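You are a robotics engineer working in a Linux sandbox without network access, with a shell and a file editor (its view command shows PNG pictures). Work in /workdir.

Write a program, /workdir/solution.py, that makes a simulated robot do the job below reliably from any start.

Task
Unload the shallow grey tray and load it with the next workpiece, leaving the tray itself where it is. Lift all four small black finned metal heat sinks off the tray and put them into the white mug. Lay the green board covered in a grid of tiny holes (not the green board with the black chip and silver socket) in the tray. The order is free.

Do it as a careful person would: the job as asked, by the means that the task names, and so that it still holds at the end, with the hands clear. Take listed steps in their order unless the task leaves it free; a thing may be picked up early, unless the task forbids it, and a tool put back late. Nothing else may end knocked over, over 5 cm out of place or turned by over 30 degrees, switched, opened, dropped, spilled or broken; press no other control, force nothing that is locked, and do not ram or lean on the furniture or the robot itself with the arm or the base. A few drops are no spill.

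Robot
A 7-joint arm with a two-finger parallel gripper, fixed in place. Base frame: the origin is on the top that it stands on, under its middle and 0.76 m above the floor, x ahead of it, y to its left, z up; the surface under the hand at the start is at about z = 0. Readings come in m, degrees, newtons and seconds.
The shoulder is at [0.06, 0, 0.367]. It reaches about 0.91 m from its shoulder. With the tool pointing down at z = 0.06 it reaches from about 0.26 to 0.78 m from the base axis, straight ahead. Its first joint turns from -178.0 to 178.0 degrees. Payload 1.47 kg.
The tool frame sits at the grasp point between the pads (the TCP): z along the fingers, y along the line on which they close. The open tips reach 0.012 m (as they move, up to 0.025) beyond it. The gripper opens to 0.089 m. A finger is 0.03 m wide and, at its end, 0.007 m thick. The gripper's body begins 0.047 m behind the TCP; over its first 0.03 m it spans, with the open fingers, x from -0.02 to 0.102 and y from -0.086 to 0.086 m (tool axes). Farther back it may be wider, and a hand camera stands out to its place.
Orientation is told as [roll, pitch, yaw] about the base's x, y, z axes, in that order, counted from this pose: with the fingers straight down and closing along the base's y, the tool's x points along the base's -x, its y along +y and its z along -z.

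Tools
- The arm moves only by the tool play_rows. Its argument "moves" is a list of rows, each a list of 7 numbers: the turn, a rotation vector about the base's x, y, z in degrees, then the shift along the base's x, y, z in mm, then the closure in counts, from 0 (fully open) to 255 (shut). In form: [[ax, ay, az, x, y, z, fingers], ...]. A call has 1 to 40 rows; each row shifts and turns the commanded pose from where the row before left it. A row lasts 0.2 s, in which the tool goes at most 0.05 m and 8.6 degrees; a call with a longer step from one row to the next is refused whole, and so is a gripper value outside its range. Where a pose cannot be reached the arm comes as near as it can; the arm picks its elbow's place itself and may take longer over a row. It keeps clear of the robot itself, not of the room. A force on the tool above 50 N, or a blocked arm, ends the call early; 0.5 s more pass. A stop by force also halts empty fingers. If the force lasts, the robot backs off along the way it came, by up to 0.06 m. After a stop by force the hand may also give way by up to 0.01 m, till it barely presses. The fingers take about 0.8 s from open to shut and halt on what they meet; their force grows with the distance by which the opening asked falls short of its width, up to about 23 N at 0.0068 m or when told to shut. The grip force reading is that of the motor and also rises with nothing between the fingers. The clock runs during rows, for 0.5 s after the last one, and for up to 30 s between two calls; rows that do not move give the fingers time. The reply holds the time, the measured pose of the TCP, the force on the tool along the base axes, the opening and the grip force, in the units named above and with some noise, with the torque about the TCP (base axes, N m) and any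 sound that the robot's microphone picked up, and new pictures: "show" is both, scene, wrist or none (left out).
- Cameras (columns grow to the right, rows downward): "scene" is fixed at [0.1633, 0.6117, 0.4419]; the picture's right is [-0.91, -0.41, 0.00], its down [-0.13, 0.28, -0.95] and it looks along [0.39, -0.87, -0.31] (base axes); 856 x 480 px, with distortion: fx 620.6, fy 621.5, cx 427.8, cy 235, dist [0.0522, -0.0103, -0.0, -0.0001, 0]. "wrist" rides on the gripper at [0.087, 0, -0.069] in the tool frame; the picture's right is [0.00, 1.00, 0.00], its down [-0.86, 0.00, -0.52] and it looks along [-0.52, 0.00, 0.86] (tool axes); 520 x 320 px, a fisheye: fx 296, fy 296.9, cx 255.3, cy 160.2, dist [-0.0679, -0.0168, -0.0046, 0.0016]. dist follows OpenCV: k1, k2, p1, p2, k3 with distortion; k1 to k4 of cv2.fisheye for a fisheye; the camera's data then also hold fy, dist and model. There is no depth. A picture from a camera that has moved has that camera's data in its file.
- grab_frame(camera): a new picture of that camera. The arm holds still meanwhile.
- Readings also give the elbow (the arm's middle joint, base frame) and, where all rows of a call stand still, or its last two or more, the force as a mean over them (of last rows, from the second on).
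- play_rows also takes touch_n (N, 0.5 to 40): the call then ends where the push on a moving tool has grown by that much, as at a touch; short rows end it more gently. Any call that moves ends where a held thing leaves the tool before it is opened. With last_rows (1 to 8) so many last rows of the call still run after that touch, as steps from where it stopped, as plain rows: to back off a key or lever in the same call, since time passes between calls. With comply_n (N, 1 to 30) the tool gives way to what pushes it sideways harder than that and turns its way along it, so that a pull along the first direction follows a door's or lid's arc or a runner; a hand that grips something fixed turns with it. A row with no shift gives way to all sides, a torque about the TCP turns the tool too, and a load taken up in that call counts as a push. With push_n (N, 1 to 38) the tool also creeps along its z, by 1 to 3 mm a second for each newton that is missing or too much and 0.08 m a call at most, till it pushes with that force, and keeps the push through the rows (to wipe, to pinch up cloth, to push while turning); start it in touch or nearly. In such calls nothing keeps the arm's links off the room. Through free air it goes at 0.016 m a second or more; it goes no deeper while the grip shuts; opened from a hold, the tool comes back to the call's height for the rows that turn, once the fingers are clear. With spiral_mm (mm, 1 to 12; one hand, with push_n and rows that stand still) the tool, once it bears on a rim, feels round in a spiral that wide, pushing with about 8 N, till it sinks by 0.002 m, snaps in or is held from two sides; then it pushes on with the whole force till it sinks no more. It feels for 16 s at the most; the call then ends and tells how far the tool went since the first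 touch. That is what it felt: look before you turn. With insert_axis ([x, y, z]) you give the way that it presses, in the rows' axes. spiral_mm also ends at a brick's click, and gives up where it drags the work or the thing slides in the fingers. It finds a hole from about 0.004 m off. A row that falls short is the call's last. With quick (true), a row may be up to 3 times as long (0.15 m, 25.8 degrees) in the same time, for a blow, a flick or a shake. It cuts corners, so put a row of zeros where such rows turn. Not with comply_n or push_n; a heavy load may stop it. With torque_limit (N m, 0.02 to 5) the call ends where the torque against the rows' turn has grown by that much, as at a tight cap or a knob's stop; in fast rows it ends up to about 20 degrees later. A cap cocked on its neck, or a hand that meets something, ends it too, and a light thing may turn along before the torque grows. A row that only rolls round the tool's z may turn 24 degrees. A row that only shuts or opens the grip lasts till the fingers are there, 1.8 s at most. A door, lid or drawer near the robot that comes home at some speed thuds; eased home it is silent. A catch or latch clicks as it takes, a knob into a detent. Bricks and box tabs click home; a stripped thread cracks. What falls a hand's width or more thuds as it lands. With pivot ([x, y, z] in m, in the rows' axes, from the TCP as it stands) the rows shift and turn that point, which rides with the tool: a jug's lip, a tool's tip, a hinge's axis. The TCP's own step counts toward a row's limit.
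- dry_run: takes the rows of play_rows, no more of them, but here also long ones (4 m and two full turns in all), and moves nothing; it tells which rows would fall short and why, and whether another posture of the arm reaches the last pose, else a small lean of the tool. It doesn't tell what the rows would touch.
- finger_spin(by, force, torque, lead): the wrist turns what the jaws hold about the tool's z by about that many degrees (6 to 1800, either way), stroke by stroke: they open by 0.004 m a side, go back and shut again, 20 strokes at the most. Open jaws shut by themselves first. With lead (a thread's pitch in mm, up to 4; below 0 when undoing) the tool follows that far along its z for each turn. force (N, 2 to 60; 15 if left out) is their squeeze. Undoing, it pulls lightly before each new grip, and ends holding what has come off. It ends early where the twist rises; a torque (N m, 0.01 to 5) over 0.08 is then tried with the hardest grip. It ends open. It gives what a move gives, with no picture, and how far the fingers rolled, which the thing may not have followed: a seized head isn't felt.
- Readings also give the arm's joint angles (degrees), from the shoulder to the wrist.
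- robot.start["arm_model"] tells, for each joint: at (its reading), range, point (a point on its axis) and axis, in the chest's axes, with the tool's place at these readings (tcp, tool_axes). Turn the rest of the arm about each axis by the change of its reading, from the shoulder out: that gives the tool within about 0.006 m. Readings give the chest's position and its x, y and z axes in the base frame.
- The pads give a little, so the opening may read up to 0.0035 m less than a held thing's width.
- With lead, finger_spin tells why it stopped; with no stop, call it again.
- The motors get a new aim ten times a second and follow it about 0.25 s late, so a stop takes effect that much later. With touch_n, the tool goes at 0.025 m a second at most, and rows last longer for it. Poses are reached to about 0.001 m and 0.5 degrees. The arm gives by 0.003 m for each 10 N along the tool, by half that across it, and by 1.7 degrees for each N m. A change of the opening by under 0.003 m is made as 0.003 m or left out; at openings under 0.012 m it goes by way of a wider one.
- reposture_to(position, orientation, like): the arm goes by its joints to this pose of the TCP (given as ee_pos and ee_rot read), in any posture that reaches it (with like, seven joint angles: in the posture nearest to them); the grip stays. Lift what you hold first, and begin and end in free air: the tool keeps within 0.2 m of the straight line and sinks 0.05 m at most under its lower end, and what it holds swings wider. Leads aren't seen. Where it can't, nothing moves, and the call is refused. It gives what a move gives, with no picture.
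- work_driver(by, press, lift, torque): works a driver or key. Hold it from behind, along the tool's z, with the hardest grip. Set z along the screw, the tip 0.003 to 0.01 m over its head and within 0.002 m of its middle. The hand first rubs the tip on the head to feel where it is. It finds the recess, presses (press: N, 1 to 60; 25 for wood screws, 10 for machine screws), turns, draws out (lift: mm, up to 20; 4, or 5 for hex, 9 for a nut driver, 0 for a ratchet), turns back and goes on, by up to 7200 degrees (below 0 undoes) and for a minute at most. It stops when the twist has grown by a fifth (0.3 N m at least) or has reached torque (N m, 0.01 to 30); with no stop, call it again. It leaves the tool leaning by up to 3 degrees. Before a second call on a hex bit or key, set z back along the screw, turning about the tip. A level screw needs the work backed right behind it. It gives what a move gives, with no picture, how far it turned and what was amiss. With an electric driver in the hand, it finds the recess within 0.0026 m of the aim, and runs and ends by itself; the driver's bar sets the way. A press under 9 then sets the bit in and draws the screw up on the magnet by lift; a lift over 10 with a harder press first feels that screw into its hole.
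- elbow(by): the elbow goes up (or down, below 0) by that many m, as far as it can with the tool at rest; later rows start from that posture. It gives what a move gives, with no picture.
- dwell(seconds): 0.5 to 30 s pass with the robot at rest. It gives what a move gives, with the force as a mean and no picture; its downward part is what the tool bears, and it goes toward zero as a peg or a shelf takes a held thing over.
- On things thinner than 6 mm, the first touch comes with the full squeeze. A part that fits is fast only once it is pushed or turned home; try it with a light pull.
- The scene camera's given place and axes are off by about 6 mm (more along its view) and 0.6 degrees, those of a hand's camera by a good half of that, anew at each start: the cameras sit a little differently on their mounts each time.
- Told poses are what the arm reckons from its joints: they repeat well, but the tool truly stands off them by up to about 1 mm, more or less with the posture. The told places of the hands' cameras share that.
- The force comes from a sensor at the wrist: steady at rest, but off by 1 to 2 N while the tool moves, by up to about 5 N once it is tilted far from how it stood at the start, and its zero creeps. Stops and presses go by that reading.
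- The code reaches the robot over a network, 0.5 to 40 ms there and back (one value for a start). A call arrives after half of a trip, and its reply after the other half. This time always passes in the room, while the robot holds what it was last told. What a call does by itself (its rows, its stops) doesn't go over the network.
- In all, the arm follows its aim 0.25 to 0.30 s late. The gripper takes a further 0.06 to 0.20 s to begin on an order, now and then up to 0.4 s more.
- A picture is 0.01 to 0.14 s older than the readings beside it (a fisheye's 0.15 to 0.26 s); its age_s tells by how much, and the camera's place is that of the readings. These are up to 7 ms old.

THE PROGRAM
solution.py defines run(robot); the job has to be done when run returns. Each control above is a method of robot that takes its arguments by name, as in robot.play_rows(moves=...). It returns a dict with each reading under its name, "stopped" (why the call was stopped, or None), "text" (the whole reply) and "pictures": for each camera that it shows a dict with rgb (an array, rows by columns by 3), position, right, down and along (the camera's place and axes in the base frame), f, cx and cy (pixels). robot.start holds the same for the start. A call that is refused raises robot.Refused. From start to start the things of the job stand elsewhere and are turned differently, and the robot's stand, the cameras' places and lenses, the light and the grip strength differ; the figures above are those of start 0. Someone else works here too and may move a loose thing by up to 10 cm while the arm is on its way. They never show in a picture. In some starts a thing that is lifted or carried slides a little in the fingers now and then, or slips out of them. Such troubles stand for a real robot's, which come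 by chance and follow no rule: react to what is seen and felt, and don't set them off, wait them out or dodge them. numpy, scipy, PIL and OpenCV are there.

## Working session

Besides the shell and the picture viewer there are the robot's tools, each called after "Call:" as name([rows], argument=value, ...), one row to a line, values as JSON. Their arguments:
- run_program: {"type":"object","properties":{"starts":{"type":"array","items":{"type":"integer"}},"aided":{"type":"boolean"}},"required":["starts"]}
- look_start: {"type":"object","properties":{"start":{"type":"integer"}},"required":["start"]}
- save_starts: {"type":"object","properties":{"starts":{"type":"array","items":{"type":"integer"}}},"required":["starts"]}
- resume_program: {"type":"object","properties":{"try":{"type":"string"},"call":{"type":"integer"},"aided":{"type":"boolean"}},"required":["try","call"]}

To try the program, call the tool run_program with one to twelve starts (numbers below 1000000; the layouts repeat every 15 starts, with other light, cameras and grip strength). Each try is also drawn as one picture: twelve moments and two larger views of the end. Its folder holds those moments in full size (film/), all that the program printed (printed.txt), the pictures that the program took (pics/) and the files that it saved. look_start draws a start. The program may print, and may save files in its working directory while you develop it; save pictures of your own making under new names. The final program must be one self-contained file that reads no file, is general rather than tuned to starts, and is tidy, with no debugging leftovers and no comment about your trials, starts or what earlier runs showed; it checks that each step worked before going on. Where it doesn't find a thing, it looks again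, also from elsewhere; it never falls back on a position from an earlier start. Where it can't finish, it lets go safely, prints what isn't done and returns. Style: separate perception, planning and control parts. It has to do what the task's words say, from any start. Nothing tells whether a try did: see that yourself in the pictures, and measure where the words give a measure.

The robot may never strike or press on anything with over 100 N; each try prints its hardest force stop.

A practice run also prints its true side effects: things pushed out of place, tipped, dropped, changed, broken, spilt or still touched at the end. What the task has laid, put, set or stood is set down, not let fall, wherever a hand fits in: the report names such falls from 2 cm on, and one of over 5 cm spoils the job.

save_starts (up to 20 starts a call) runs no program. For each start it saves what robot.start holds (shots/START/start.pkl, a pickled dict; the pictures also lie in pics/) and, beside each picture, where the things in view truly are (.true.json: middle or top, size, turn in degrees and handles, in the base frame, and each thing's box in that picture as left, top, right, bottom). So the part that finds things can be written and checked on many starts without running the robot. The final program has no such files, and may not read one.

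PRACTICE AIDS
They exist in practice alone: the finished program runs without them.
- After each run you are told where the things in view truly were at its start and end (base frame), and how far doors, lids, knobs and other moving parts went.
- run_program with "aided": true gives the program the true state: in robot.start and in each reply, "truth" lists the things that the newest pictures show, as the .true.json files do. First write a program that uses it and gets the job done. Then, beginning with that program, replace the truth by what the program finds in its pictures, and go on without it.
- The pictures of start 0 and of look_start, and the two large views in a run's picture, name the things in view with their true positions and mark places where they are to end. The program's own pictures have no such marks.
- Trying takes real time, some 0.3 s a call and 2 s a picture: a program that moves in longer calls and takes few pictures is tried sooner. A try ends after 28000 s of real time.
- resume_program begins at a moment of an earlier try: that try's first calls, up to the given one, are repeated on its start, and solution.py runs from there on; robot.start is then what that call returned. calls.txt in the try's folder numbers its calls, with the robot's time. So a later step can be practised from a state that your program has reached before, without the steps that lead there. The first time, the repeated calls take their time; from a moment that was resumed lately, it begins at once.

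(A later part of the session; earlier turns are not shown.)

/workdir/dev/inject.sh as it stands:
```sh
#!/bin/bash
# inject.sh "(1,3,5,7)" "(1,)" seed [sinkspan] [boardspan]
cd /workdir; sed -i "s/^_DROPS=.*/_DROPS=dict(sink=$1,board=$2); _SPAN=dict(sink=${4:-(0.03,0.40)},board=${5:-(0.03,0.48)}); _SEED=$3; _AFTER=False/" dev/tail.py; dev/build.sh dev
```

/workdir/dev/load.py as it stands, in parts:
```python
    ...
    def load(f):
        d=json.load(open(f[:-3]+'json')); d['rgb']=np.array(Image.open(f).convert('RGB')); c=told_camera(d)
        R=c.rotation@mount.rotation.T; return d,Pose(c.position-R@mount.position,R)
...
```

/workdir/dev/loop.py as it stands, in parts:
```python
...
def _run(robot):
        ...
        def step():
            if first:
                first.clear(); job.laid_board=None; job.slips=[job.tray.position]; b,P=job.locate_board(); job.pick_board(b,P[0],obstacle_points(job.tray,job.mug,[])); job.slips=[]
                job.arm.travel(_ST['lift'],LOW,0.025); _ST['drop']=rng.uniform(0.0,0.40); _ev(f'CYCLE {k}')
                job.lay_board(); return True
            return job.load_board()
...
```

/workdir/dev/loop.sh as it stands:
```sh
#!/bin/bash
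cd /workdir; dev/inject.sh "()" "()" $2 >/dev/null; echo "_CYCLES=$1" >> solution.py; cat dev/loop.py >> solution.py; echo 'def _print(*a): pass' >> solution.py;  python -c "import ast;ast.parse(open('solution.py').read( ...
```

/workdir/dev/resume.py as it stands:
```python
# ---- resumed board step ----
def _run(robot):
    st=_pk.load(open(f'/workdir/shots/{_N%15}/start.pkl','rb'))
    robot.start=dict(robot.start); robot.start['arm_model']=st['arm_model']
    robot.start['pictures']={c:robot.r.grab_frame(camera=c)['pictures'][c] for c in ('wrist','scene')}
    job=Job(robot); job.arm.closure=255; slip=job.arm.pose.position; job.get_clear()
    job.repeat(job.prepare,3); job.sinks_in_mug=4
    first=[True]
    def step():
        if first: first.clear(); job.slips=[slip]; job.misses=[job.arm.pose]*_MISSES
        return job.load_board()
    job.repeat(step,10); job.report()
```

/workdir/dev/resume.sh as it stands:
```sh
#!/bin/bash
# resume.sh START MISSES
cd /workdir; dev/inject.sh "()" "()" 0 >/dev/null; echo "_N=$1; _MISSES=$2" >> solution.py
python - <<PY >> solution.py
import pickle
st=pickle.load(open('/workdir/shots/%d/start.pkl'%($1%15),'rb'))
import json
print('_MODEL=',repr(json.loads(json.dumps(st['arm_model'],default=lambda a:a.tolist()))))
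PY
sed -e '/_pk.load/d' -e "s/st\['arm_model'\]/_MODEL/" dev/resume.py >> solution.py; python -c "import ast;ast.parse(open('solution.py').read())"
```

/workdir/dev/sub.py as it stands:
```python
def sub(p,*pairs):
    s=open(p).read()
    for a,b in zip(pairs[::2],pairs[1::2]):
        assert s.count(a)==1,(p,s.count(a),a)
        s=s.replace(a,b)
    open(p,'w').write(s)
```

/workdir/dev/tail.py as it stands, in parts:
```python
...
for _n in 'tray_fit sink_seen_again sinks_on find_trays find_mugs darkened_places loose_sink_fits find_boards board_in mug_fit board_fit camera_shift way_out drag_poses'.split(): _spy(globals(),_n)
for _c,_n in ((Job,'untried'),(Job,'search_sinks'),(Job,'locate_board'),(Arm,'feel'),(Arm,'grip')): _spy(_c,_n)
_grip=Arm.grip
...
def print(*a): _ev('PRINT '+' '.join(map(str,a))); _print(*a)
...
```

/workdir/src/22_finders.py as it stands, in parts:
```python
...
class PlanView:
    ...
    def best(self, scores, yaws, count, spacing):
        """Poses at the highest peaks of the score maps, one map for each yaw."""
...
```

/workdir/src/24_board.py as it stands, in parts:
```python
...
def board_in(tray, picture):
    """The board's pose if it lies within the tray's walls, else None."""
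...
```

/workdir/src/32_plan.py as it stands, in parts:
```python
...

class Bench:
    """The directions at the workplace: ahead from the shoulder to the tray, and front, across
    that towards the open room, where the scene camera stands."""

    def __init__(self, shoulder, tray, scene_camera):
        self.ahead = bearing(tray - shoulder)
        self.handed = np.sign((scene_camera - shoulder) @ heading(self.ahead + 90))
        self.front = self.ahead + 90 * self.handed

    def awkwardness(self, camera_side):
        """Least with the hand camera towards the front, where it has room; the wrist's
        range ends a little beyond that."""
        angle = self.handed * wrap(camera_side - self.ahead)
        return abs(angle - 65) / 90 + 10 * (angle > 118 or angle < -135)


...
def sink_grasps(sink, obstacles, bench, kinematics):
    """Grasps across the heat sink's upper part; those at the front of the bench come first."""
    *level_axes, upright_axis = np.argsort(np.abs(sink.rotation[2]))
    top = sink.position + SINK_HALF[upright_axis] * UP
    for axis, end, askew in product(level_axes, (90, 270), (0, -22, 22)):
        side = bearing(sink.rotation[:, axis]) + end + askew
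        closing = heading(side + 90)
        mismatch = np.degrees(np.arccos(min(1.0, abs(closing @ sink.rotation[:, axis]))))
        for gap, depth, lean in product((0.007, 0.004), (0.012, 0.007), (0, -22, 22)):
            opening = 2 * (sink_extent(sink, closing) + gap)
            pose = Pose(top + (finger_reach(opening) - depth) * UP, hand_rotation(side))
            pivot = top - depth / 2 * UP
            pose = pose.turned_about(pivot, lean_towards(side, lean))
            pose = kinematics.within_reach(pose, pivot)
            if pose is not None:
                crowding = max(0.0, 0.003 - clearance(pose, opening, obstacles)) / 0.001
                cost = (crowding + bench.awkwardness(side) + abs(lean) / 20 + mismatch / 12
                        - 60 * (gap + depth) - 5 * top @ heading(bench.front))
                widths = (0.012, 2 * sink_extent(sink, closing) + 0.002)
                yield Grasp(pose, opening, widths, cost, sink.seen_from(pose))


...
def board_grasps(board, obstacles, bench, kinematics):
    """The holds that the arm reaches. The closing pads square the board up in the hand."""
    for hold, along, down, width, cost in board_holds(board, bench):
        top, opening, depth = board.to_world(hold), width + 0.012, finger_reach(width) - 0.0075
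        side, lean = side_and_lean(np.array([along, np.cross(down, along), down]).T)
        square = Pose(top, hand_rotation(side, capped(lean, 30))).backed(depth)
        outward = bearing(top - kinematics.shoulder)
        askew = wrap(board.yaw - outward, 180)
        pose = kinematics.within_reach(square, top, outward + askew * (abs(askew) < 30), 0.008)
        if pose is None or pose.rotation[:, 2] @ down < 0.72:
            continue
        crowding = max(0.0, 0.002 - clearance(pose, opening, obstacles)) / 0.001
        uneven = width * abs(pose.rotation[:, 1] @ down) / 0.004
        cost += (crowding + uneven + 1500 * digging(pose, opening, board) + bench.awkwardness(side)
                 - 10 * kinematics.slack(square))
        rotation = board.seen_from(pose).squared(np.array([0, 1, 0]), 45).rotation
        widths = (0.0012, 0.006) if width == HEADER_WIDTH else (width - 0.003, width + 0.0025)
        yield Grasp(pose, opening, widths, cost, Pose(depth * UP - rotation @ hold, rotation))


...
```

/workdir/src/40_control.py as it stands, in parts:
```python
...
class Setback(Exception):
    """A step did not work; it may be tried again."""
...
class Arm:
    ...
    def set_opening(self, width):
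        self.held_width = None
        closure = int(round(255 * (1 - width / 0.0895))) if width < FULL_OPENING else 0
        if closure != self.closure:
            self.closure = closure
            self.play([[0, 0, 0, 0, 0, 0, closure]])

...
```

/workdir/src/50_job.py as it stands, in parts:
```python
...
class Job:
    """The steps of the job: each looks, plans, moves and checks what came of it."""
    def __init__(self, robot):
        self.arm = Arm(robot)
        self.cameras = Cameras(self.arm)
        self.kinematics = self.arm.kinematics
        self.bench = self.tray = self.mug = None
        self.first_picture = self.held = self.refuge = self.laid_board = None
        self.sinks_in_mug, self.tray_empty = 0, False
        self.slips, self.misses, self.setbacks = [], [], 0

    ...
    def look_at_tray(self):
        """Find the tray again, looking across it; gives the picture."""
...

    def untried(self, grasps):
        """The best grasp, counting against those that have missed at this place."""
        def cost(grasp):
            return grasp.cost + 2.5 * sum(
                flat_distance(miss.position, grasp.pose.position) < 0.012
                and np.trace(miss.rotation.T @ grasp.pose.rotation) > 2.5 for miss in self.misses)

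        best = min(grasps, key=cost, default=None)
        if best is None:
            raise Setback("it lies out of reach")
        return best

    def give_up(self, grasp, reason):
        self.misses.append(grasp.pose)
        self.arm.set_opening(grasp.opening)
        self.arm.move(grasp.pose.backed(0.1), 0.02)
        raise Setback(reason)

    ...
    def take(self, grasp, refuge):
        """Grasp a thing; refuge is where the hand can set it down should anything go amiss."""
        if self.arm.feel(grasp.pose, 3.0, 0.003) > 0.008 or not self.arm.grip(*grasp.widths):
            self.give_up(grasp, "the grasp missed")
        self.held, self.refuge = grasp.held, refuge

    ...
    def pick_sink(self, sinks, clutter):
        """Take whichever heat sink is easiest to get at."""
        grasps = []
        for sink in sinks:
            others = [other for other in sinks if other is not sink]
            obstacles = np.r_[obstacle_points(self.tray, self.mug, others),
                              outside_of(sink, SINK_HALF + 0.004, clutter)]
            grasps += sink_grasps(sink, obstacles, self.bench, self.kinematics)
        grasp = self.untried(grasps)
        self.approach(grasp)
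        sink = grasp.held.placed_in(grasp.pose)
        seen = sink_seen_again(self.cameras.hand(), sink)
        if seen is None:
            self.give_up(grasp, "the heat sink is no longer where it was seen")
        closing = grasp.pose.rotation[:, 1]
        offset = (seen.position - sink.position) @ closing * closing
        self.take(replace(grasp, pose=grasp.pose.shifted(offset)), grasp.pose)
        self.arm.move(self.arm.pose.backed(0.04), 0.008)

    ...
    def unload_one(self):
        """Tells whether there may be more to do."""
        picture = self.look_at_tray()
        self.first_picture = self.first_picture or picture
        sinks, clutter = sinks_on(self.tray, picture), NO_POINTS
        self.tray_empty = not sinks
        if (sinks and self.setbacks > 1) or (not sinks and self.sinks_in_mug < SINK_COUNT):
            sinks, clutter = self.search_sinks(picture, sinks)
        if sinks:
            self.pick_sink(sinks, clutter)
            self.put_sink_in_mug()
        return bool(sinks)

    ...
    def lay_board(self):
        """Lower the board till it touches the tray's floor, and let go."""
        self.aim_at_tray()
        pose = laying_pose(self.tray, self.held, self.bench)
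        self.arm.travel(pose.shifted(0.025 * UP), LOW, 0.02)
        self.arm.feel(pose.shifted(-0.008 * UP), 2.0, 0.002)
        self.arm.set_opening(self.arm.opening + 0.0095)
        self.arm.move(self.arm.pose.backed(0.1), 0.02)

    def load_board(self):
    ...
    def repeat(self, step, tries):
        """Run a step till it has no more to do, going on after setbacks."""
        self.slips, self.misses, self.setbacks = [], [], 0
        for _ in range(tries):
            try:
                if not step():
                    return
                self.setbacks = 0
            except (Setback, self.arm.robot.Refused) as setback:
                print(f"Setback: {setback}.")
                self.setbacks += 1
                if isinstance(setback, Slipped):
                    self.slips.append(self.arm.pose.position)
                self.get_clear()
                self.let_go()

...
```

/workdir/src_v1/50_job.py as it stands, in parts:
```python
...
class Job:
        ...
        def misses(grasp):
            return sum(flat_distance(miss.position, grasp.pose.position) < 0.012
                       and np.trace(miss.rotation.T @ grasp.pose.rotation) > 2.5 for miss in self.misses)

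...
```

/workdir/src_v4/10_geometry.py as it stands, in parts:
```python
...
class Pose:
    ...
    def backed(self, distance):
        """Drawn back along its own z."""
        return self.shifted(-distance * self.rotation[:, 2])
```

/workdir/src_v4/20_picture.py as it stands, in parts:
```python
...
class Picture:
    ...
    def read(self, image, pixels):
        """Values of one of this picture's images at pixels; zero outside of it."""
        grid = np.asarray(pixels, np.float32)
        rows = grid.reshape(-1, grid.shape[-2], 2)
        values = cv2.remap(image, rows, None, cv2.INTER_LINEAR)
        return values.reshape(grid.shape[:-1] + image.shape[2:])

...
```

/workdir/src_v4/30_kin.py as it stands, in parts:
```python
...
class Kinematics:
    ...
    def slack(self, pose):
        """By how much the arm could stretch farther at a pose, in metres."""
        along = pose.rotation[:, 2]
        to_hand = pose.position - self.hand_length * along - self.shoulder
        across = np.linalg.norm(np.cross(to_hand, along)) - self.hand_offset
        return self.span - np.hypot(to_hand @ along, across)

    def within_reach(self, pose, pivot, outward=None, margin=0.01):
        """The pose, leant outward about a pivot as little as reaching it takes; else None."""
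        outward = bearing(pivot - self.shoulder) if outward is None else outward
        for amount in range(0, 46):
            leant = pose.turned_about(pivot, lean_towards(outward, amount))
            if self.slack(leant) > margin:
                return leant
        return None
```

Call:
resume_program(try="022_start206", call=292, aided=true)

```text
start 206: the program ran to its end; ended at 584 s after 82 calls; force stops 0; side effects: none; picture: runs/028_start206/film.png
truly, at the start (base frame, m): heat sink middle [0.309, 0.37, 0.012], turned -135.0 degrees; mug middle [0.611, 0.231, 0.048], turned 15.0 degrees; heat sink middle [0.334, 0.345, 0.012], turned -135.0 degrees; heat sink middle [0.359, 0.32, 0.012], turned -135.0 degrees; heat sink middle [0.384, 0.295, 0.012], turned -135.0 degrees; perforated prototyping board middle [0.613, 0.585, 0.013], turned -126.0 degrees; grey battery tray top [0.346, 0.332, 0.003], turned -45.0 degrees; grey battery tray middle [0.346, 0.332, 0.006], turned -45.0 degrees; battery holder bag middle [0.496, 0.319, 0.008], turned 58.0 degrees; blue case latch middle [0.448, 0.52, 0.036], turned to 24.0 degrees (shut 0.0, open 168.0); white mini breadboard middle [0.484, 0.425, 0.006], turned -131.0 degrees; buzzer bag middle [0.456, 0.472, 0.006], turned -42.0 degrees; clear parts case middle [0.493, 0.473, 0.019], turned -128.0 degrees; jumper wire bag middle [0.568, 0.43, 0.023], turned -128.0 degrees; black laptop middle [0.419, 0.077, 0.011], turned -89.0 degrees; tilt sensor bag middle [0.504, 0.499, 0.004], turned 131.0 degrees
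truly, at the end (base frame, m): mug middle [0.61, 0.231, 0.048], turned 16.0 degrees; heat sink middle [0.592, 0.226, 0.063], turned -131.0 degrees; perforated prototyping board middle [0.339, 0.329, 0.011], turned 46.0 degrees; grey battery tray top [0.338, 0.325, 0.003], turned -45.0 degrees; grey battery tray middle [0.338, 0.325, 0.006], turned -45.0 degrees; battery holder bag middle [0.496, 0.319, 0.008], turned 58.0 degrees; buzzer bag middle [0.443, 0.462, 0.006], turned -43.0 degrees; white mini breadboard middle [0.483, 0.422, 0.006], turned -126.0 degrees; blue case latch middle [0.448, 0.52, 0.036], turned to 24.0 degrees (shut 0.0, open 168.0); clear parts case middle [0.492, 0.473, 0.019], turned -128.0 degrees; tilt sensor bag middle [0.502, 0.5, 0.004], turned 129.0 degrees; jumper wire bag middle [0.568, 0.43, 0.023], turned -128.0 degrees; usb lead bag middle [0.593, 0.413, 0.027], turned -128.0 degrees; push button bag middle [0.501, 0.538, 0.006], turned -25.0 degrees; parts case lid middle [0.592, 0.408, 0.015], turned to 191.4 degrees (shut 0.0, open 194.0); 220 ohm resistor bag middle [0.605, 0.322, 0.02], turned -86.0 degrees
truly, parts that move: blue case latch turns from 0 (shut) to 168 (open) degrees: 24 at the start, 24 to 24 on the way, 24 at the end; parts case lid turns from 0 (shut) to 194 (open) degrees: 191.4 at the start, 191.4 to 191.4 on the way, 191.4 at the end
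The perforated board is in the tray, but it lies face down.
```

```bash
cd /workdir && dev/resume.sh 124 0
```

```text
(no output)
```

Call:
resume_program(try="019_start124", call=139, aided=true)

```text
start 124: the program ran to its end; ended at 745 s after 306 calls; force stops 0; side effects: none; picture: runs/029_start124/film.png
truly, at the start (base frame, m): heat sink middle [0.53, 0.043, 0.012], turned 180.0 degrees; mug middle [0.645, -0.269, 0.048], turned -30.0 degrees; heat sink middle [0.53, 0.008, 0.012], turned 180.0 degrees; heat sink middle [0.53, -0.028, 0.012], turned 180.0 degrees; heat sink middle [0.53, -0.063, 0.012], turned 180.0 degrees; perforated prototyping board middle [0.897, -0.021, 0.013], turned -172.0 degrees; grey battery tray top [0.53, -0.01, 0.003], turned -90.0 degrees; grey battery tray middle [0.53, -0.01, 0.006], turned -90.0 degrees; battery holder bag middle [0.626, -0.125, 0.008], turned 13.0 degrees; black laptop middle [0.401, -0.242, 0.011], turned -134.0 degrees; torch middle [0.3, -0.32, 0.58], turned -170.0 degrees; white mini breadboard middle [0.693, -0.043, 0.006], turned -177.0 degrees; enter key middle [0.279, -0.247, 0.022], slid to -0.0 (shut 0.0, open 0.002); notebook middle [0.54, -0.35, 0.565], turned -176.0 degrees; blue case latch middle [0.735, 0.05, 0.036], turned to 24.0 degrees (shut 0.0, open 168.0); buzzer bag middle [0.706, 0.01, 0.006], turned -87.0 degrees
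truly, at the end (base frame, m): mug middle [0.645, -0.269, 0.048], turned -30.0 degrees; perforated prototyping board middle [0.673, -0.002, 0.033], turned 167.0 degrees; grey battery tray top [0.53, -0.01, 0.003], turned -90.0 degrees; blue case latch middle [0.735, 0.05, 0.036], turned to 24.0 degrees (shut 0.0, open 168.0); buzzer bag middle [0.715, 0.011, 0.006], turned -96.0 degrees; clear parts case middle [0.733, -0.014, 0.019], turned -173.0 degrees; white mini breadboard middle [0.693, -0.043, 0.006], turned -177.0 degrees; tilt sensor bag middle [0.761, -0.005, 0.004], turned 86.0 degrees; push button bag middle [0.782, 0.018, 0.006], turned -50.0 degrees; jumper wire bag middle [0.756, -0.098, 0.023], turned -173.0 degrees; temperature sensor bag middle [0.801, -0.009, 0.006], turned 32.0 degrees; light sensor bag middle [0.8, -0.036, 0.004], turned 6.0 degrees; micro servo bag middle [0.787, -0.103, 0.032], turned -91.0 degrees; usb lead bag middle [0.762, -0.128, 0.027], turned -173.0 degrees; parts case lid middle [0.756, -0.131, 0.015], turned to 191.4 degrees (shut 0.0, open 194.0); battery holder bag middle [0.626, -0.125, 0.008], turned 13.0 degrees
truly, parts that move: enter key slides from 0 (shut) to 2 (open) mm: -0 at the start, -0 to -0 on the way, -0 at the end; blue case latch turns from 0 (shut) to 168 (open) degrees: 24 at the start, 24 to 24 on the way, 24 at the end; parts case lid turns from 0 (shut) to 194 (open) degrees: 191.4 at the start, 191.4 to 191.4 on the way, 191.4 at the end; brown box flap turns from 0 (shut) to 150 (open) degrees: -0 at the start, -0 to -0 on the way, -0 at the end
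Setback: the arm can't reach the place.
Setback: the arm can't reach the place.
Setback: the arm can't reach the place.
Setback: the arm can't reach the place.
Setback: the arm can't reach the place.
Setback: the arm can't reach the place.
Setback: the arm can't reach the place.
Setback: the arm can't reach the place.
Setback: the arm can't reach the place.
Setback: the arm can't reach the place.
Not done: the perforated board is not in the tray.
```

```bash
cd /workdir && dev/resume.sh 210 0
```

```text
(no output)
```

Call:
resume_program(try="022_start210", call=386, aided=true)

```text
start 210: the program ran to its end; ended at 689 s after 56 calls; force stops 0; side effects: none; picture: runs/030_start210/film.png
truly, at the start (base frame, m): heat sink middle [0.43, 0.043, 0.012], turned 180.0 degrees; mug middle [0.546, -0.269, 0.048], turned -30.0 degrees; heat sink middle [0.43, 0.008, 0.012], turned 180.0 degrees; heat sink middle [0.43, -0.028, 0.012], turned 180.0 degrees; heat sink middle [0.438, -0.069, 0.012], turned 176.0 degrees; perforated prototyping board middle [0.797, -0.02, 0.013], turned -171.0 degrees; grey battery tray top [0.43, -0.01, 0.003], turned -90.0 degrees; notebook middle [0.44, -0.35, 0.565], turned -176.0 degrees; laptop lid middle [0.293, -0.397, 0.138], turned to 106.0 degrees (shut 0.0, open 125.0); torch middle [0.2, -0.32, 0.58], turned -170.0 degrees; black laptop middle [0.301, -0.242, 0.011], turned -134.0 degrees; enter key middle [0.18, -0.247, 0.022], slid to -0.0 (shut 0.0, open 0.002); battery holder bag middle [0.526, -0.125, 0.008], turned 13.0 degrees; grey battery tray middle [0.43, -0.01, 0.006], turned -90.0 degrees; laptop power button middle [0.164, -0.33, 0.022], slid to -0.0 (shut 0.0, open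 0.002); charger barrel plug middle [0.517, -0.333, 0.005], turned 178.0 degrees
truly, at the end (base frame, m): mug middle [0.546, -0.269, 0.048], turned -30.0 degrees; heat sink middle [0.532, -0.255, 0.063], turned 178.0 degrees; perforated prototyping board middle [0.433, -0.01, 0.011], turned 180.0 degrees; grey battery tray top [0.433, -0.01, 0.003], turned -90.0 degrees; grey battery tray middle [0.433, -0.01, 0.006], turned -90.0 degrees; battery holder bag middle [0.526, -0.125, 0.008], turned 13.0 degrees; white mini breadboard middle [0.595, -0.041, 0.006], turned -177.0 degrees; buzzer bag middle [0.609, 0.013, 0.006], turned -87.0 degrees; blue case latch middle [0.639, 0.053, 0.036], turned to 24.0 degrees (shut 0.0, open 168.0); clear parts case middle [0.636, -0.011, 0.019], turned -173.0 degrees; tilt sensor bag middle [0.66, -0.002, 0.004], turned 86.0 degrees; jumper wire bag middle [0.659, -0.098, 0.023], turned -174.0 degrees; push button bag middle [0.671, 0.026, 0.006], turned -68.0 degrees; usb lead bag middle [0.665, -0.127, 0.026], turned -172.0 degrees; parts case lid middle [0.66, -0.128, 0.015], turned to 191.4 degrees (shut 0.0, open 194.0); 220 ohm resistor bag middle [0.607, -0.2, 0.02], turned -133.0 degrees
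truly, parts that move: laptop lid turns from 0 (shut) to 125 (open) degrees: 106 at the start, 106 to 106 on the way, 106 at the end; enter key slides from 0 (shut) to 2 (open) mm: -0 at the start, -0 to -0 on the way, -0 at the end; laptop power button slides from 0 (shut) to 2 (open) mm: -0 at the start, -0 to -0 on the way, -0 at the end; blue case latch turns from 0 (shut) to 168 (open) degrees: 24 at the start, 24 to 24 on the way, 24 at the end; parts case lid turns from 0 (shut) to 194 (open) degrees: 191.4 at the start, 191.4 to 191.4 on the way, 191.4 at the end; brown box flap turns from 0 (shut) to 150 (open) degrees: -0 at the start, -0 to -0 on the way, -0 at the end
```

```bash
cd /workdir && grep -v "board_fit\|find_" runs/029_start124/events.txt | cut -c1-200 | sed -n 1,16p; python /tmp/p2.py 029_start124 7; python - <<'EOF'
import pickle
L=pickle.load(open('/workdir/runs/029_start124/log.pkl','rb'))
for i,l in enumerate(L[:16]): print(i,l['tag'],l['state']['joint angles'],l['state']['ee_rot'])
EOF
```

```text
[12 t217 p3] camera_shift -> [-0.001  -0.0014 -0.0033]
[16 t221 p5] board_in -> None
[43 t258 p13] locate_board -> [P(0.6704,-0.0016,0.0319 y166 t52) [pic pic pic]]
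[43 t258 p13] untried -> G(P(0.6683,0.0047,0.0721 y90 t24) o0.014 c0.07)
[45 t275 p13] PRINT Setback: the arm can't reach the place.
[48 t279 p14] board_in -> None
[75 t316 p22] locate_board -> [P(0.6704,-0.0016,0.0319 y166 t51) [pic pic pic]]
[75 t316 p22] untried -> G(P(0.6683,0.0047,0.0721 y90 t25) o0.014 c0.06)
[77 t332 p22] PRINT Setback: the arm can't reach the place.
[80 t337 p23] board_in -> None
[107 t374 p31] locate_board -> [P(0.6703,-0.0016,0.0317 y166 t51) [pic pic pic]]
[107 t374 p31] untried -> G(P(0.6682,0.0046,0.0719 y90 t24) o0.014 c0.06)
[109 t392 p31] PRINT Setback: the arm can't reach the place.
[112 t396 p32] board_in -> None
[139 t434 p40] locate_board -> [P(0.6702,-0.0017,0.0313 y167 t51) [pic pic pic]]
[139 t434 p40] untried -> G(P(0.6679,0.0044,0.0714 y90 t24) o0.014 c0.05)
0 discover_tray [43.0, 36.0, -44.2, 120.7, 46.1, 33.8, -126.5] [6.2, -0.3, -86.6]
1 discover_tray [69.0, 36.3, -75.9, 121.8, 50.8, 47.4, -34.6] [0.0, 11.2, 178.9]
2 look_at_tray [64.3, 39.1, -67.1, 126.4, 57.2, 42.3, -40.1] [0.2, 8.1, 179.7]
3 measure_camera [66.3, 54.9, -72.9, 115.4, 58.6, 46.6, 11.7] [-0.2, 16.0, 133.6]
4 discover_mug [66.3, 54.9, -72.9, 115.4, 58.6, 46.6, 11.7] [-0.2, 16.0, 133.6]
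5 look_at_tray [64.3, 38.6, -67.1, 126.6, 57.1, 42.3, -40.6] [-0.1, 8.1, -179.8]
6 locate_board [49.8, 47.4, -64.3, 100.6, 49.3, 61.1, -30.1] [0.1, 3.2, 178.8]
7 locate_board [51.7, 49.5, -59.0, 111.6, 56.8, 50.4, -36.2] [0.1, 3.0, 179.0]
8 survey [57.3, 44.5, -60.9, 121.0, 56.9, 46.3, -38.1] [0.1, 3.0, 179.0]
9 survey [55.7, 49.4, -58.7, 111.3, 56.4, 50.2, -31.6] [0.1, 3.0, 179.0]
10 locate_board [33.8, 59.3, -54.2, 76.8, 61.5, 46.8, -30.4] [0.0, 23.8, 178.8]
11 locate_board [46.0, 53.8, -55.2, 101.2, 58.8, 49.0, -34.9] [0.1, 7.7, 179.9]
12 survey [51.8, 49.2, -57.1, 111.3, 60.4, 45.4, -38.2] [0.0, 7.8, 179.9]
13 survey [49.6, 53.9, -54.9, 100.8, 58.2, 48.6, -30.6] [0.0, 7.8, 179.9]
14 look_at_tray [59.0, 32.4, -60.4, 127.0, 48.7, 37.3, -34.9] [0.0, 7.9, 179.8]
15 locate_board [45.9, 42.6, -57.9, 101.0, 43.0, 57.6, -26.8] [-0.1, 3.1, 178.8]Traceback (most recent call last):
  File "/tmp/p2.py", line 8, in <module>
    b=ranked(fits,0.68,0.75)[0].squared(UP,8); print(t['centre'],t.get('tilt'),t['yaw'],fmt(Fit(b,0,0)))
      ~~~~~~~~~~~~~~~~~~~~~~^^^
IndexError: list index out of range
```

View /tmp/c.png

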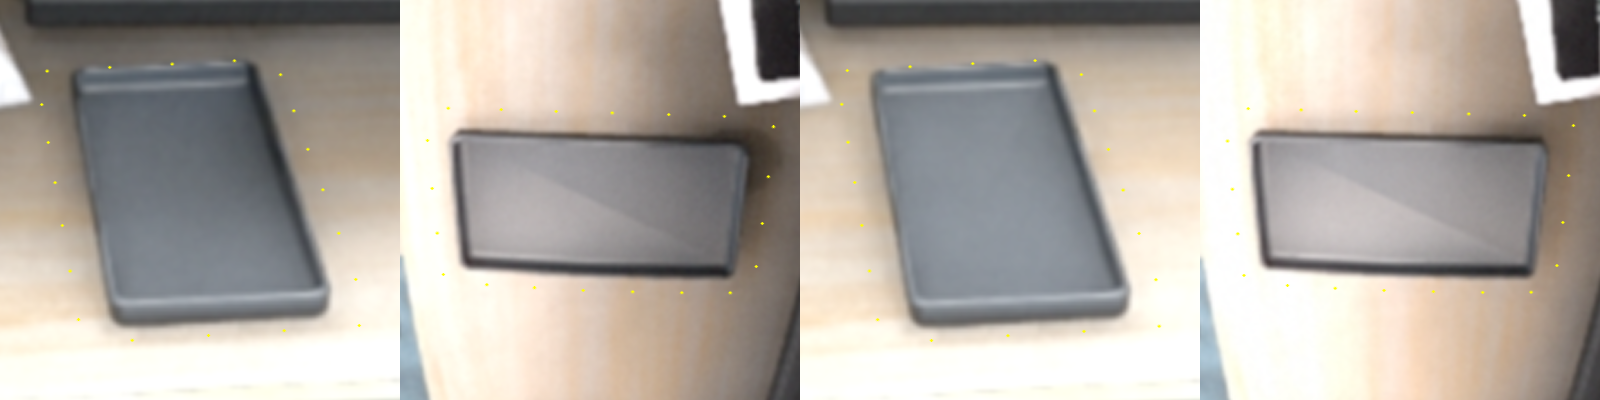

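```bash
cd /workdir && cat > /tmp/e.py <<'EOF'
exec(open('dev/sub.py').read())
sub('src/30_kin.py',
'''    def within_reach(self, pose, pivot, outward=None, margin=0.01):
        """The pose, leant outward about a pivot as little as reaching it takes; else None."""
''','''    def within_reach(self, pose, pivot, outward=None, margin=0.01, run_up=0.0):
        """The pose, leant outward about a pivot as little as it takes to reach it and the start
        of a run-up along the fingers; else None."""
''',
'if self.slack(leant) > margin:','if min(self.slack(leant), self.slack(leant.backed(run_up))) > margin:')
sub('src/32_plan.py',
'''class Bench:''','''RUN_UP = 0.1  # the hand comes and goes this far along its fingers


class Bench:''',
'pose = kinematics.within_reach(pose, pivot)','pose = kinematics.within_reach(pose, pivot, run_up=RUN_UP)',
'''        pose = kinematics.within_reach(square, top, outward + askew * (abs(askew) < 30), 0.008)
''','''        outward += askew * (abs(askew) < 30)
        pose = kinematics.within_reach(square, top, outward, margin=0.008, run_up=RUN_UP)
''')
s=open('src/50_job.py').read()
s=s.replace('backed(0.1)','backed(RUN_UP)'); open('src/50_job.py','w').write(s)
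sub('src/50_job.py',
'self.first_picture = self.held = self.refuge = self.laid_board = None','self.first_picture = self.aim = self.held = self.refuge = self.laid_board = None',
'''    def untried(self, grasps):
        """The best grasp, counting against those that have missed at this place."""''',
'''    def choose(self, grasps):
        """Aim at the best grasp, counting against those that have missed at this place."""''',
'''            raise Setback("it lies out of reach")
        return best
''','''            raise Setback("it lies out of reach")
        self.aim = best.pose
        return best
''',
'''        self.misses.append(grasp.pose)
''','',
'self.held, self.refuge = grasp.held, refuge','self.aim, self.held, self.refuge = None, grasp.held, refuge',
'''                self.setbacks += 1
''','''                self.setbacks += 1
                if self.aim is not None:
                    self.misses.append(self.aim)
                    self.aim = None
''')
s=open('src/50_job.py').read()
s=s.replace('self.untried(','self.choose('); open('src/50_job.py','w').write(s)
sub('dev/tail.py',"'untried'","'choose'")
EOF
python /tmp/e.py; dev/resume.sh 124 0
```

```text
(no output)
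```

Call:
resume_program(try="019_start124", call=139, aided=true)

```text
start 124: the program ran to its end; ended at 221 s after 19 calls; force stops 0; side effects: proto board was dropped, not set down; picture: runs/031_start124/film.png
truly, at the start (base frame, m): heat sink middle [0.53, 0.043, 0.012], turned 180.0 degrees; mug middle [0.645, -0.269, 0.048], turned -30.0 degrees; heat sink middle [0.53, 0.008, 0.012], turned 180.0 degrees; heat sink middle [0.53, -0.028, 0.012], turned 180.0 degrees; heat sink middle [0.53, -0.063, 0.012], turned 180.0 degrees; perforated prototyping board middle [0.897, -0.021, 0.013], turned -172.0 degrees; grey battery tray top [0.53, -0.01, 0.003], turned -90.0 degrees; grey battery tray middle [0.53, -0.01, 0.006], turned -90.0 degrees; battery holder bag middle [0.626, -0.125, 0.008], turned 13.0 degrees; black laptop middle [0.401, -0.242, 0.011], turned -134.0 degrees; torch middle [0.3, -0.32, 0.58], turned -170.0 degrees; white mini breadboard middle [0.693, -0.043, 0.006], turned -177.0 degrees; enter key middle [0.279, -0.247, 0.022], slid to -0.0 (shut 0.0, open 0.002); notebook middle [0.54, -0.35, 0.565], turned -176.0 degrees; blue case latch middle [0.735, 0.05, 0.036], turned to 24.0 degrees (shut 0.0, open 168.0); buzzer bag middle [0.706, 0.01, 0.006], turned -87.0 degrees
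truly, at the end (base frame, m): mug middle [0.645, -0.269, 0.048], turned -30.0 degrees; heat sink middle [0.629, -0.26, 0.063], turned 179.0 degrees; perforated prototyping board middle [0.528, -0.012, 0.011], turned -176.0 degrees; grey battery tray top [0.53, -0.01, 0.003], turned -90.0 degrees; grey battery tray middle [0.53, -0.01, 0.006], turned -90.0 degrees; battery holder bag middle [0.626, -0.125, 0.008], turned 13.0 degrees; white mini breadboard middle [0.693, -0.043, 0.006], turned -177.0 degrees; buzzer bag middle [0.706, 0.01, 0.006], turned -87.0 degrees; blue case latch middle [0.735, 0.05, 0.036], turned to 24.0 degrees (shut 0.0, open 168.0); clear parts case middle [0.733, -0.014, 0.019], turned -173.0 degrees; jumper wire bag middle [0.756, -0.098, 0.023], turned -173.0 degrees; tilt sensor bag middle [0.759, -0.004, 0.004], turned 86.0 degrees; push button bag middle [0.782, 0.018, 0.006], turned -51.0 degrees; usb lead bag middle [0.762, -0.128, 0.027], turned -173.0 degrees; parts case lid middle [0.756, -0.131, 0.015], turned to 191.4 degrees (shut 0.0, open 194.0); micro servo bag middle [0.787, -0.103, 0.032], turned -91.0 degrees
truly, parts that move: enter key slides from 0 (shut) to 2 (open) mm: -0 at the start, -0 to -0 on the way, -0 at the end; blue case latch turns from 0 (shut) to 168 (open) degrees: 24 at the start, 24 to 24 on the way, 24 at the end; parts case lid turns from 0 (shut) to 194 (open) degrees: 191.4 at the start, 191.4 to 191.4 on the way, 191.4 at the end
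```

```bash
cd /workdir && cat runs/031_start124/events.txt | cut -c1-200; sed -n 136,146p runs/031_start124/calls.txt;  sed -n 136,146p runs/029_start124/calls.txt; python - <<'EOF'
import pickle
for r in ('029','031'):
    L=pickle.load(open(f'/workdir/runs/{r}_start124/log.pkl','rb'))
    for i,l in enumerate(L[:2]): print(r,i,l['tag'],l['state']['ee_pos'],l['state']['opening'],[(t['centre'],t.get('tilt')) for t in l['truth'] if 'perfor' in t['name']])
EOF
grep -h "INJECTED\|CYCLE\|RESULT" runs/022_start205/events.txt | tail -4 | cut -c1-200
```

```text
[2 t204 p0] find_trays -> [P(0.5090,-0.0175,-0.0002 y90 t0)]
[7 t212 p1] find_trays -> [P(0.5270,-0.0108,0.0023 y90 t0)]
[10 t214 p2] find_trays -> [P(0.5261,-0.0095,-0.0013 y90 t0)]
[13 t218 p3] camera_shift -> [-0.0009 -0.0015 -0.0034]
[14 t218 p4] find_mugs -> [P(0.6149,-0.2626,0.0037 y0 t0)]
[17 t221 p5] find_trays -> [P(0.5285,-0.0082,0.0000 y89 t0) P(0.5282,-0.0236,0.0000 y90 t0)]
[17 t221 p5] board_in -> P(0.5288,-0.0113,0.0132 y4 t0)
[17 t221 p5] END
136 196.7 s play_rows
137 197.9 s play_rows
138 199.4 s play_rows
139 202.9 s play_rows
140 202.9 s grab_frame
141 202.9 s grab_frame
142 203.9 s play_rows
143 203.9 s grab_frame
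144 206.8 s play_rows
145 207.8 s play_rows
146 210.9 s play_rows
136 196.7 s play_rows
137 197.9 s play_rows
138 199.4 s play_rows
139 202.2 s play_rows
140 202.2 s grab_frame
141 202.3 s grab_frame
142 203.2 s play_rows
143 203.2 s grab_frame
144 206.5 s play_rows
145 209.7 s play_rows
146 210.7 s dwell
029 0 discover_tray [0.5772, -0.0109, 0.1148] 0.0 [([0.673, -0.002, 0.033], 50)]
029 1 discover_tray [0.5814, -0.0103, 0.2257] 0.0888 [([0.673, -0.002, 0.033], 50)]
031 0 discover_tray [0.5033, -0.0073, 0.1156] 0.0024 [([0.528, -0.007, 0.09], 2)]
031 1 discover_tray [0.5519, -0.0191, 0.2253] 0.0888 [([0.528, -0.012, 0.011], 0)]
[351 t567 p75] RESULT 2 landed [0.755, -0.009, 0.014] tilt 8 -> P(0.5292,-0.0131,0.0122 y-2 t0) pictures 61..75
[377 t610 p81] CYCLE 3
[382 t620 p82] play_rows INJECTED the held thing left the tool at [ 0.504 -0.011  0.049] o=0.0 elbow [0.23 0.17 0.54]
[388 t628 p83] RESULT 3 landed None tilt None -> P(0.5272,-0.0128,0.0124 y-2 t0) pictures 76..83
```

```bash
cd /workdir && cat > /tmp/e.py <<'EOF'
exec(open('dev/sub.py').read())
sub('src/50_job.py',
'self.sinks_in_mug, self.tray_empty = 0, False','self.sinks_in_mug, self.tray_empty, self.set_down = 0, False, False',
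'''        self.arm.set_opening(self.arm.opening + 0.0095)
''','''        self.arm.set_opening(self.arm.opening + 0.0095)
        self.set_down = True
''',
'''        """Tells whether there may be more to do."""
        picture = self.look_at_tray()
        self.laid_board = board_in(self.tray, picture)
        if self.laid_board is not None:
            return False
''','''        """Tells whether there may be more to do. A board that has only fallen into the tray is
        taken up and laid again, if it can be."""
        picture = self.look_at_tray()
        self.laid_board = board_in(self.tray, picture)
        if self.laid_board is not None and (self.set_down or len(self.misses) >= 2):
            return False
        self.laid_board, self.set_down = None, False
''')
sub('dev/loop.py','job.laid_board=None; job.slips=','job.laid_board=None; job.set_down=False; job.slips=')
sub('dev/resume.py',"    job=Job(robot); job.arm.closure=255;","    if robot.start['opening']>0.001: return print('still held')\n    job=Job(robot); job.arm.closure=255;")
EOF
python /tmp/e.py; dev/resume.sh 124 0
```

```text
(no output)
```

Call:
resume_program(try="029_start124", call=142, aided=true)

```text
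start 124: the program ran to its end; ended at 204 s after 2 calls; force stops 0; side effects: proto board is still touched; picture: runs/032_start124/film.png
truly, at the start (base frame, m): heat sink middle [0.53, 0.043, 0.012], turned 180.0 degrees; mug middle [0.645, -0.269, 0.048], turned -30.0 degrees; heat sink middle [0.53, 0.008, 0.012], turned 180.0 degrees; heat sink middle [0.53, -0.028, 0.012], turned 180.0 degrees; heat sink middle [0.53, -0.063, 0.012], turned 180.0 degrees; perforated prototyping board middle [0.897, -0.021, 0.013], turned -172.0 degrees; grey battery tray top [0.53, -0.01, 0.003], turned -90.0 degrees; grey battery tray middle [0.53, -0.01, 0.006], turned -90.0 degrees; battery holder bag middle [0.626, -0.125, 0.008], turned 13.0 degrees; black laptop middle [0.401, -0.242, 0.011], turned -134.0 degrees; torch middle [0.3, -0.32, 0.58], turned -170.0 degrees; white mini breadboard middle [0.693, -0.043, 0.006], turned -177.0 degrees; enter key middle [0.279, -0.247, 0.022], slid to -0.0 (shut 0.0, open 0.002); notebook middle [0.54, -0.35, 0.565], turned -176.0 degrees; blue case latch middle [0.735, 0.05, 0.036], turned to 24.0 degrees (shut 0.0, open 168.0); buzzer bag middle [0.706, 0.01, 0.006], turned -87.0 degrees
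truly, at the end (base frame, m): mug middle [0.645, -0.269, 0.048], turned -30.0 degrees; perforated prototyping board middle [0.525, -0.008, 0.09], turned -180.0 degrees; grey battery tray top [0.53, -0.01, 0.003], turned -90.0 degrees; grey battery tray middle [0.53, -0.01, 0.006], turned -90.0 degrees; battery holder bag middle [0.626, -0.125, 0.008], turned 13.0 degrees; white mini breadboard middle [0.693, -0.043, 0.006], turned -177.0 degrees; buzzer bag middle [0.706, 0.01, 0.006], turned -87.0 degrees; blue case latch middle [0.735, 0.05, 0.036], turned to 24.0 degrees (shut 0.0, open 168.0); clear parts case middle [0.733, -0.014, 0.019], turned -173.0 degrees; black laptop middle [0.401, -0.242, 0.011], turned -134.0 degrees; tilt sensor bag middle [0.759, -0.004, 0.004], turned 86.0 degrees; jumper wire bag middle [0.756, -0.098, 0.023], turned -173.0 degrees; 220 ohm resistor bag middle [0.705, -0.2, 0.02], turned -131.0 degrees; push button bag middle [0.782, 0.018, 0.006], turned -51.0 degrees; usb lead bag middle [0.762, -0.128, 0.027], turned -173.0 degrees; parts case lid middle [0.756, -0.131, 0.015], turned to 191.4 degrees (shut 0.0, open 194.0)
truly, parts that move: enter key slides from 0 (shut) to 2 (open) mm: -0 at the start, -0 to -0 on the way, -0 at the end; blue case latch turns from 0 (shut) to 168 (open) degrees: 24 at the start, 24 to 24 on the way, 24 at the end; parts case lid turns from 0 (shut) to 194 (open) degrees: 191.4 at the start, 191.4 to 191.4 on the way, 191.4 at the end
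still held
```

```bash
cd /workdir && dev/loop.sh 5 11
```

```text
(no output)
```

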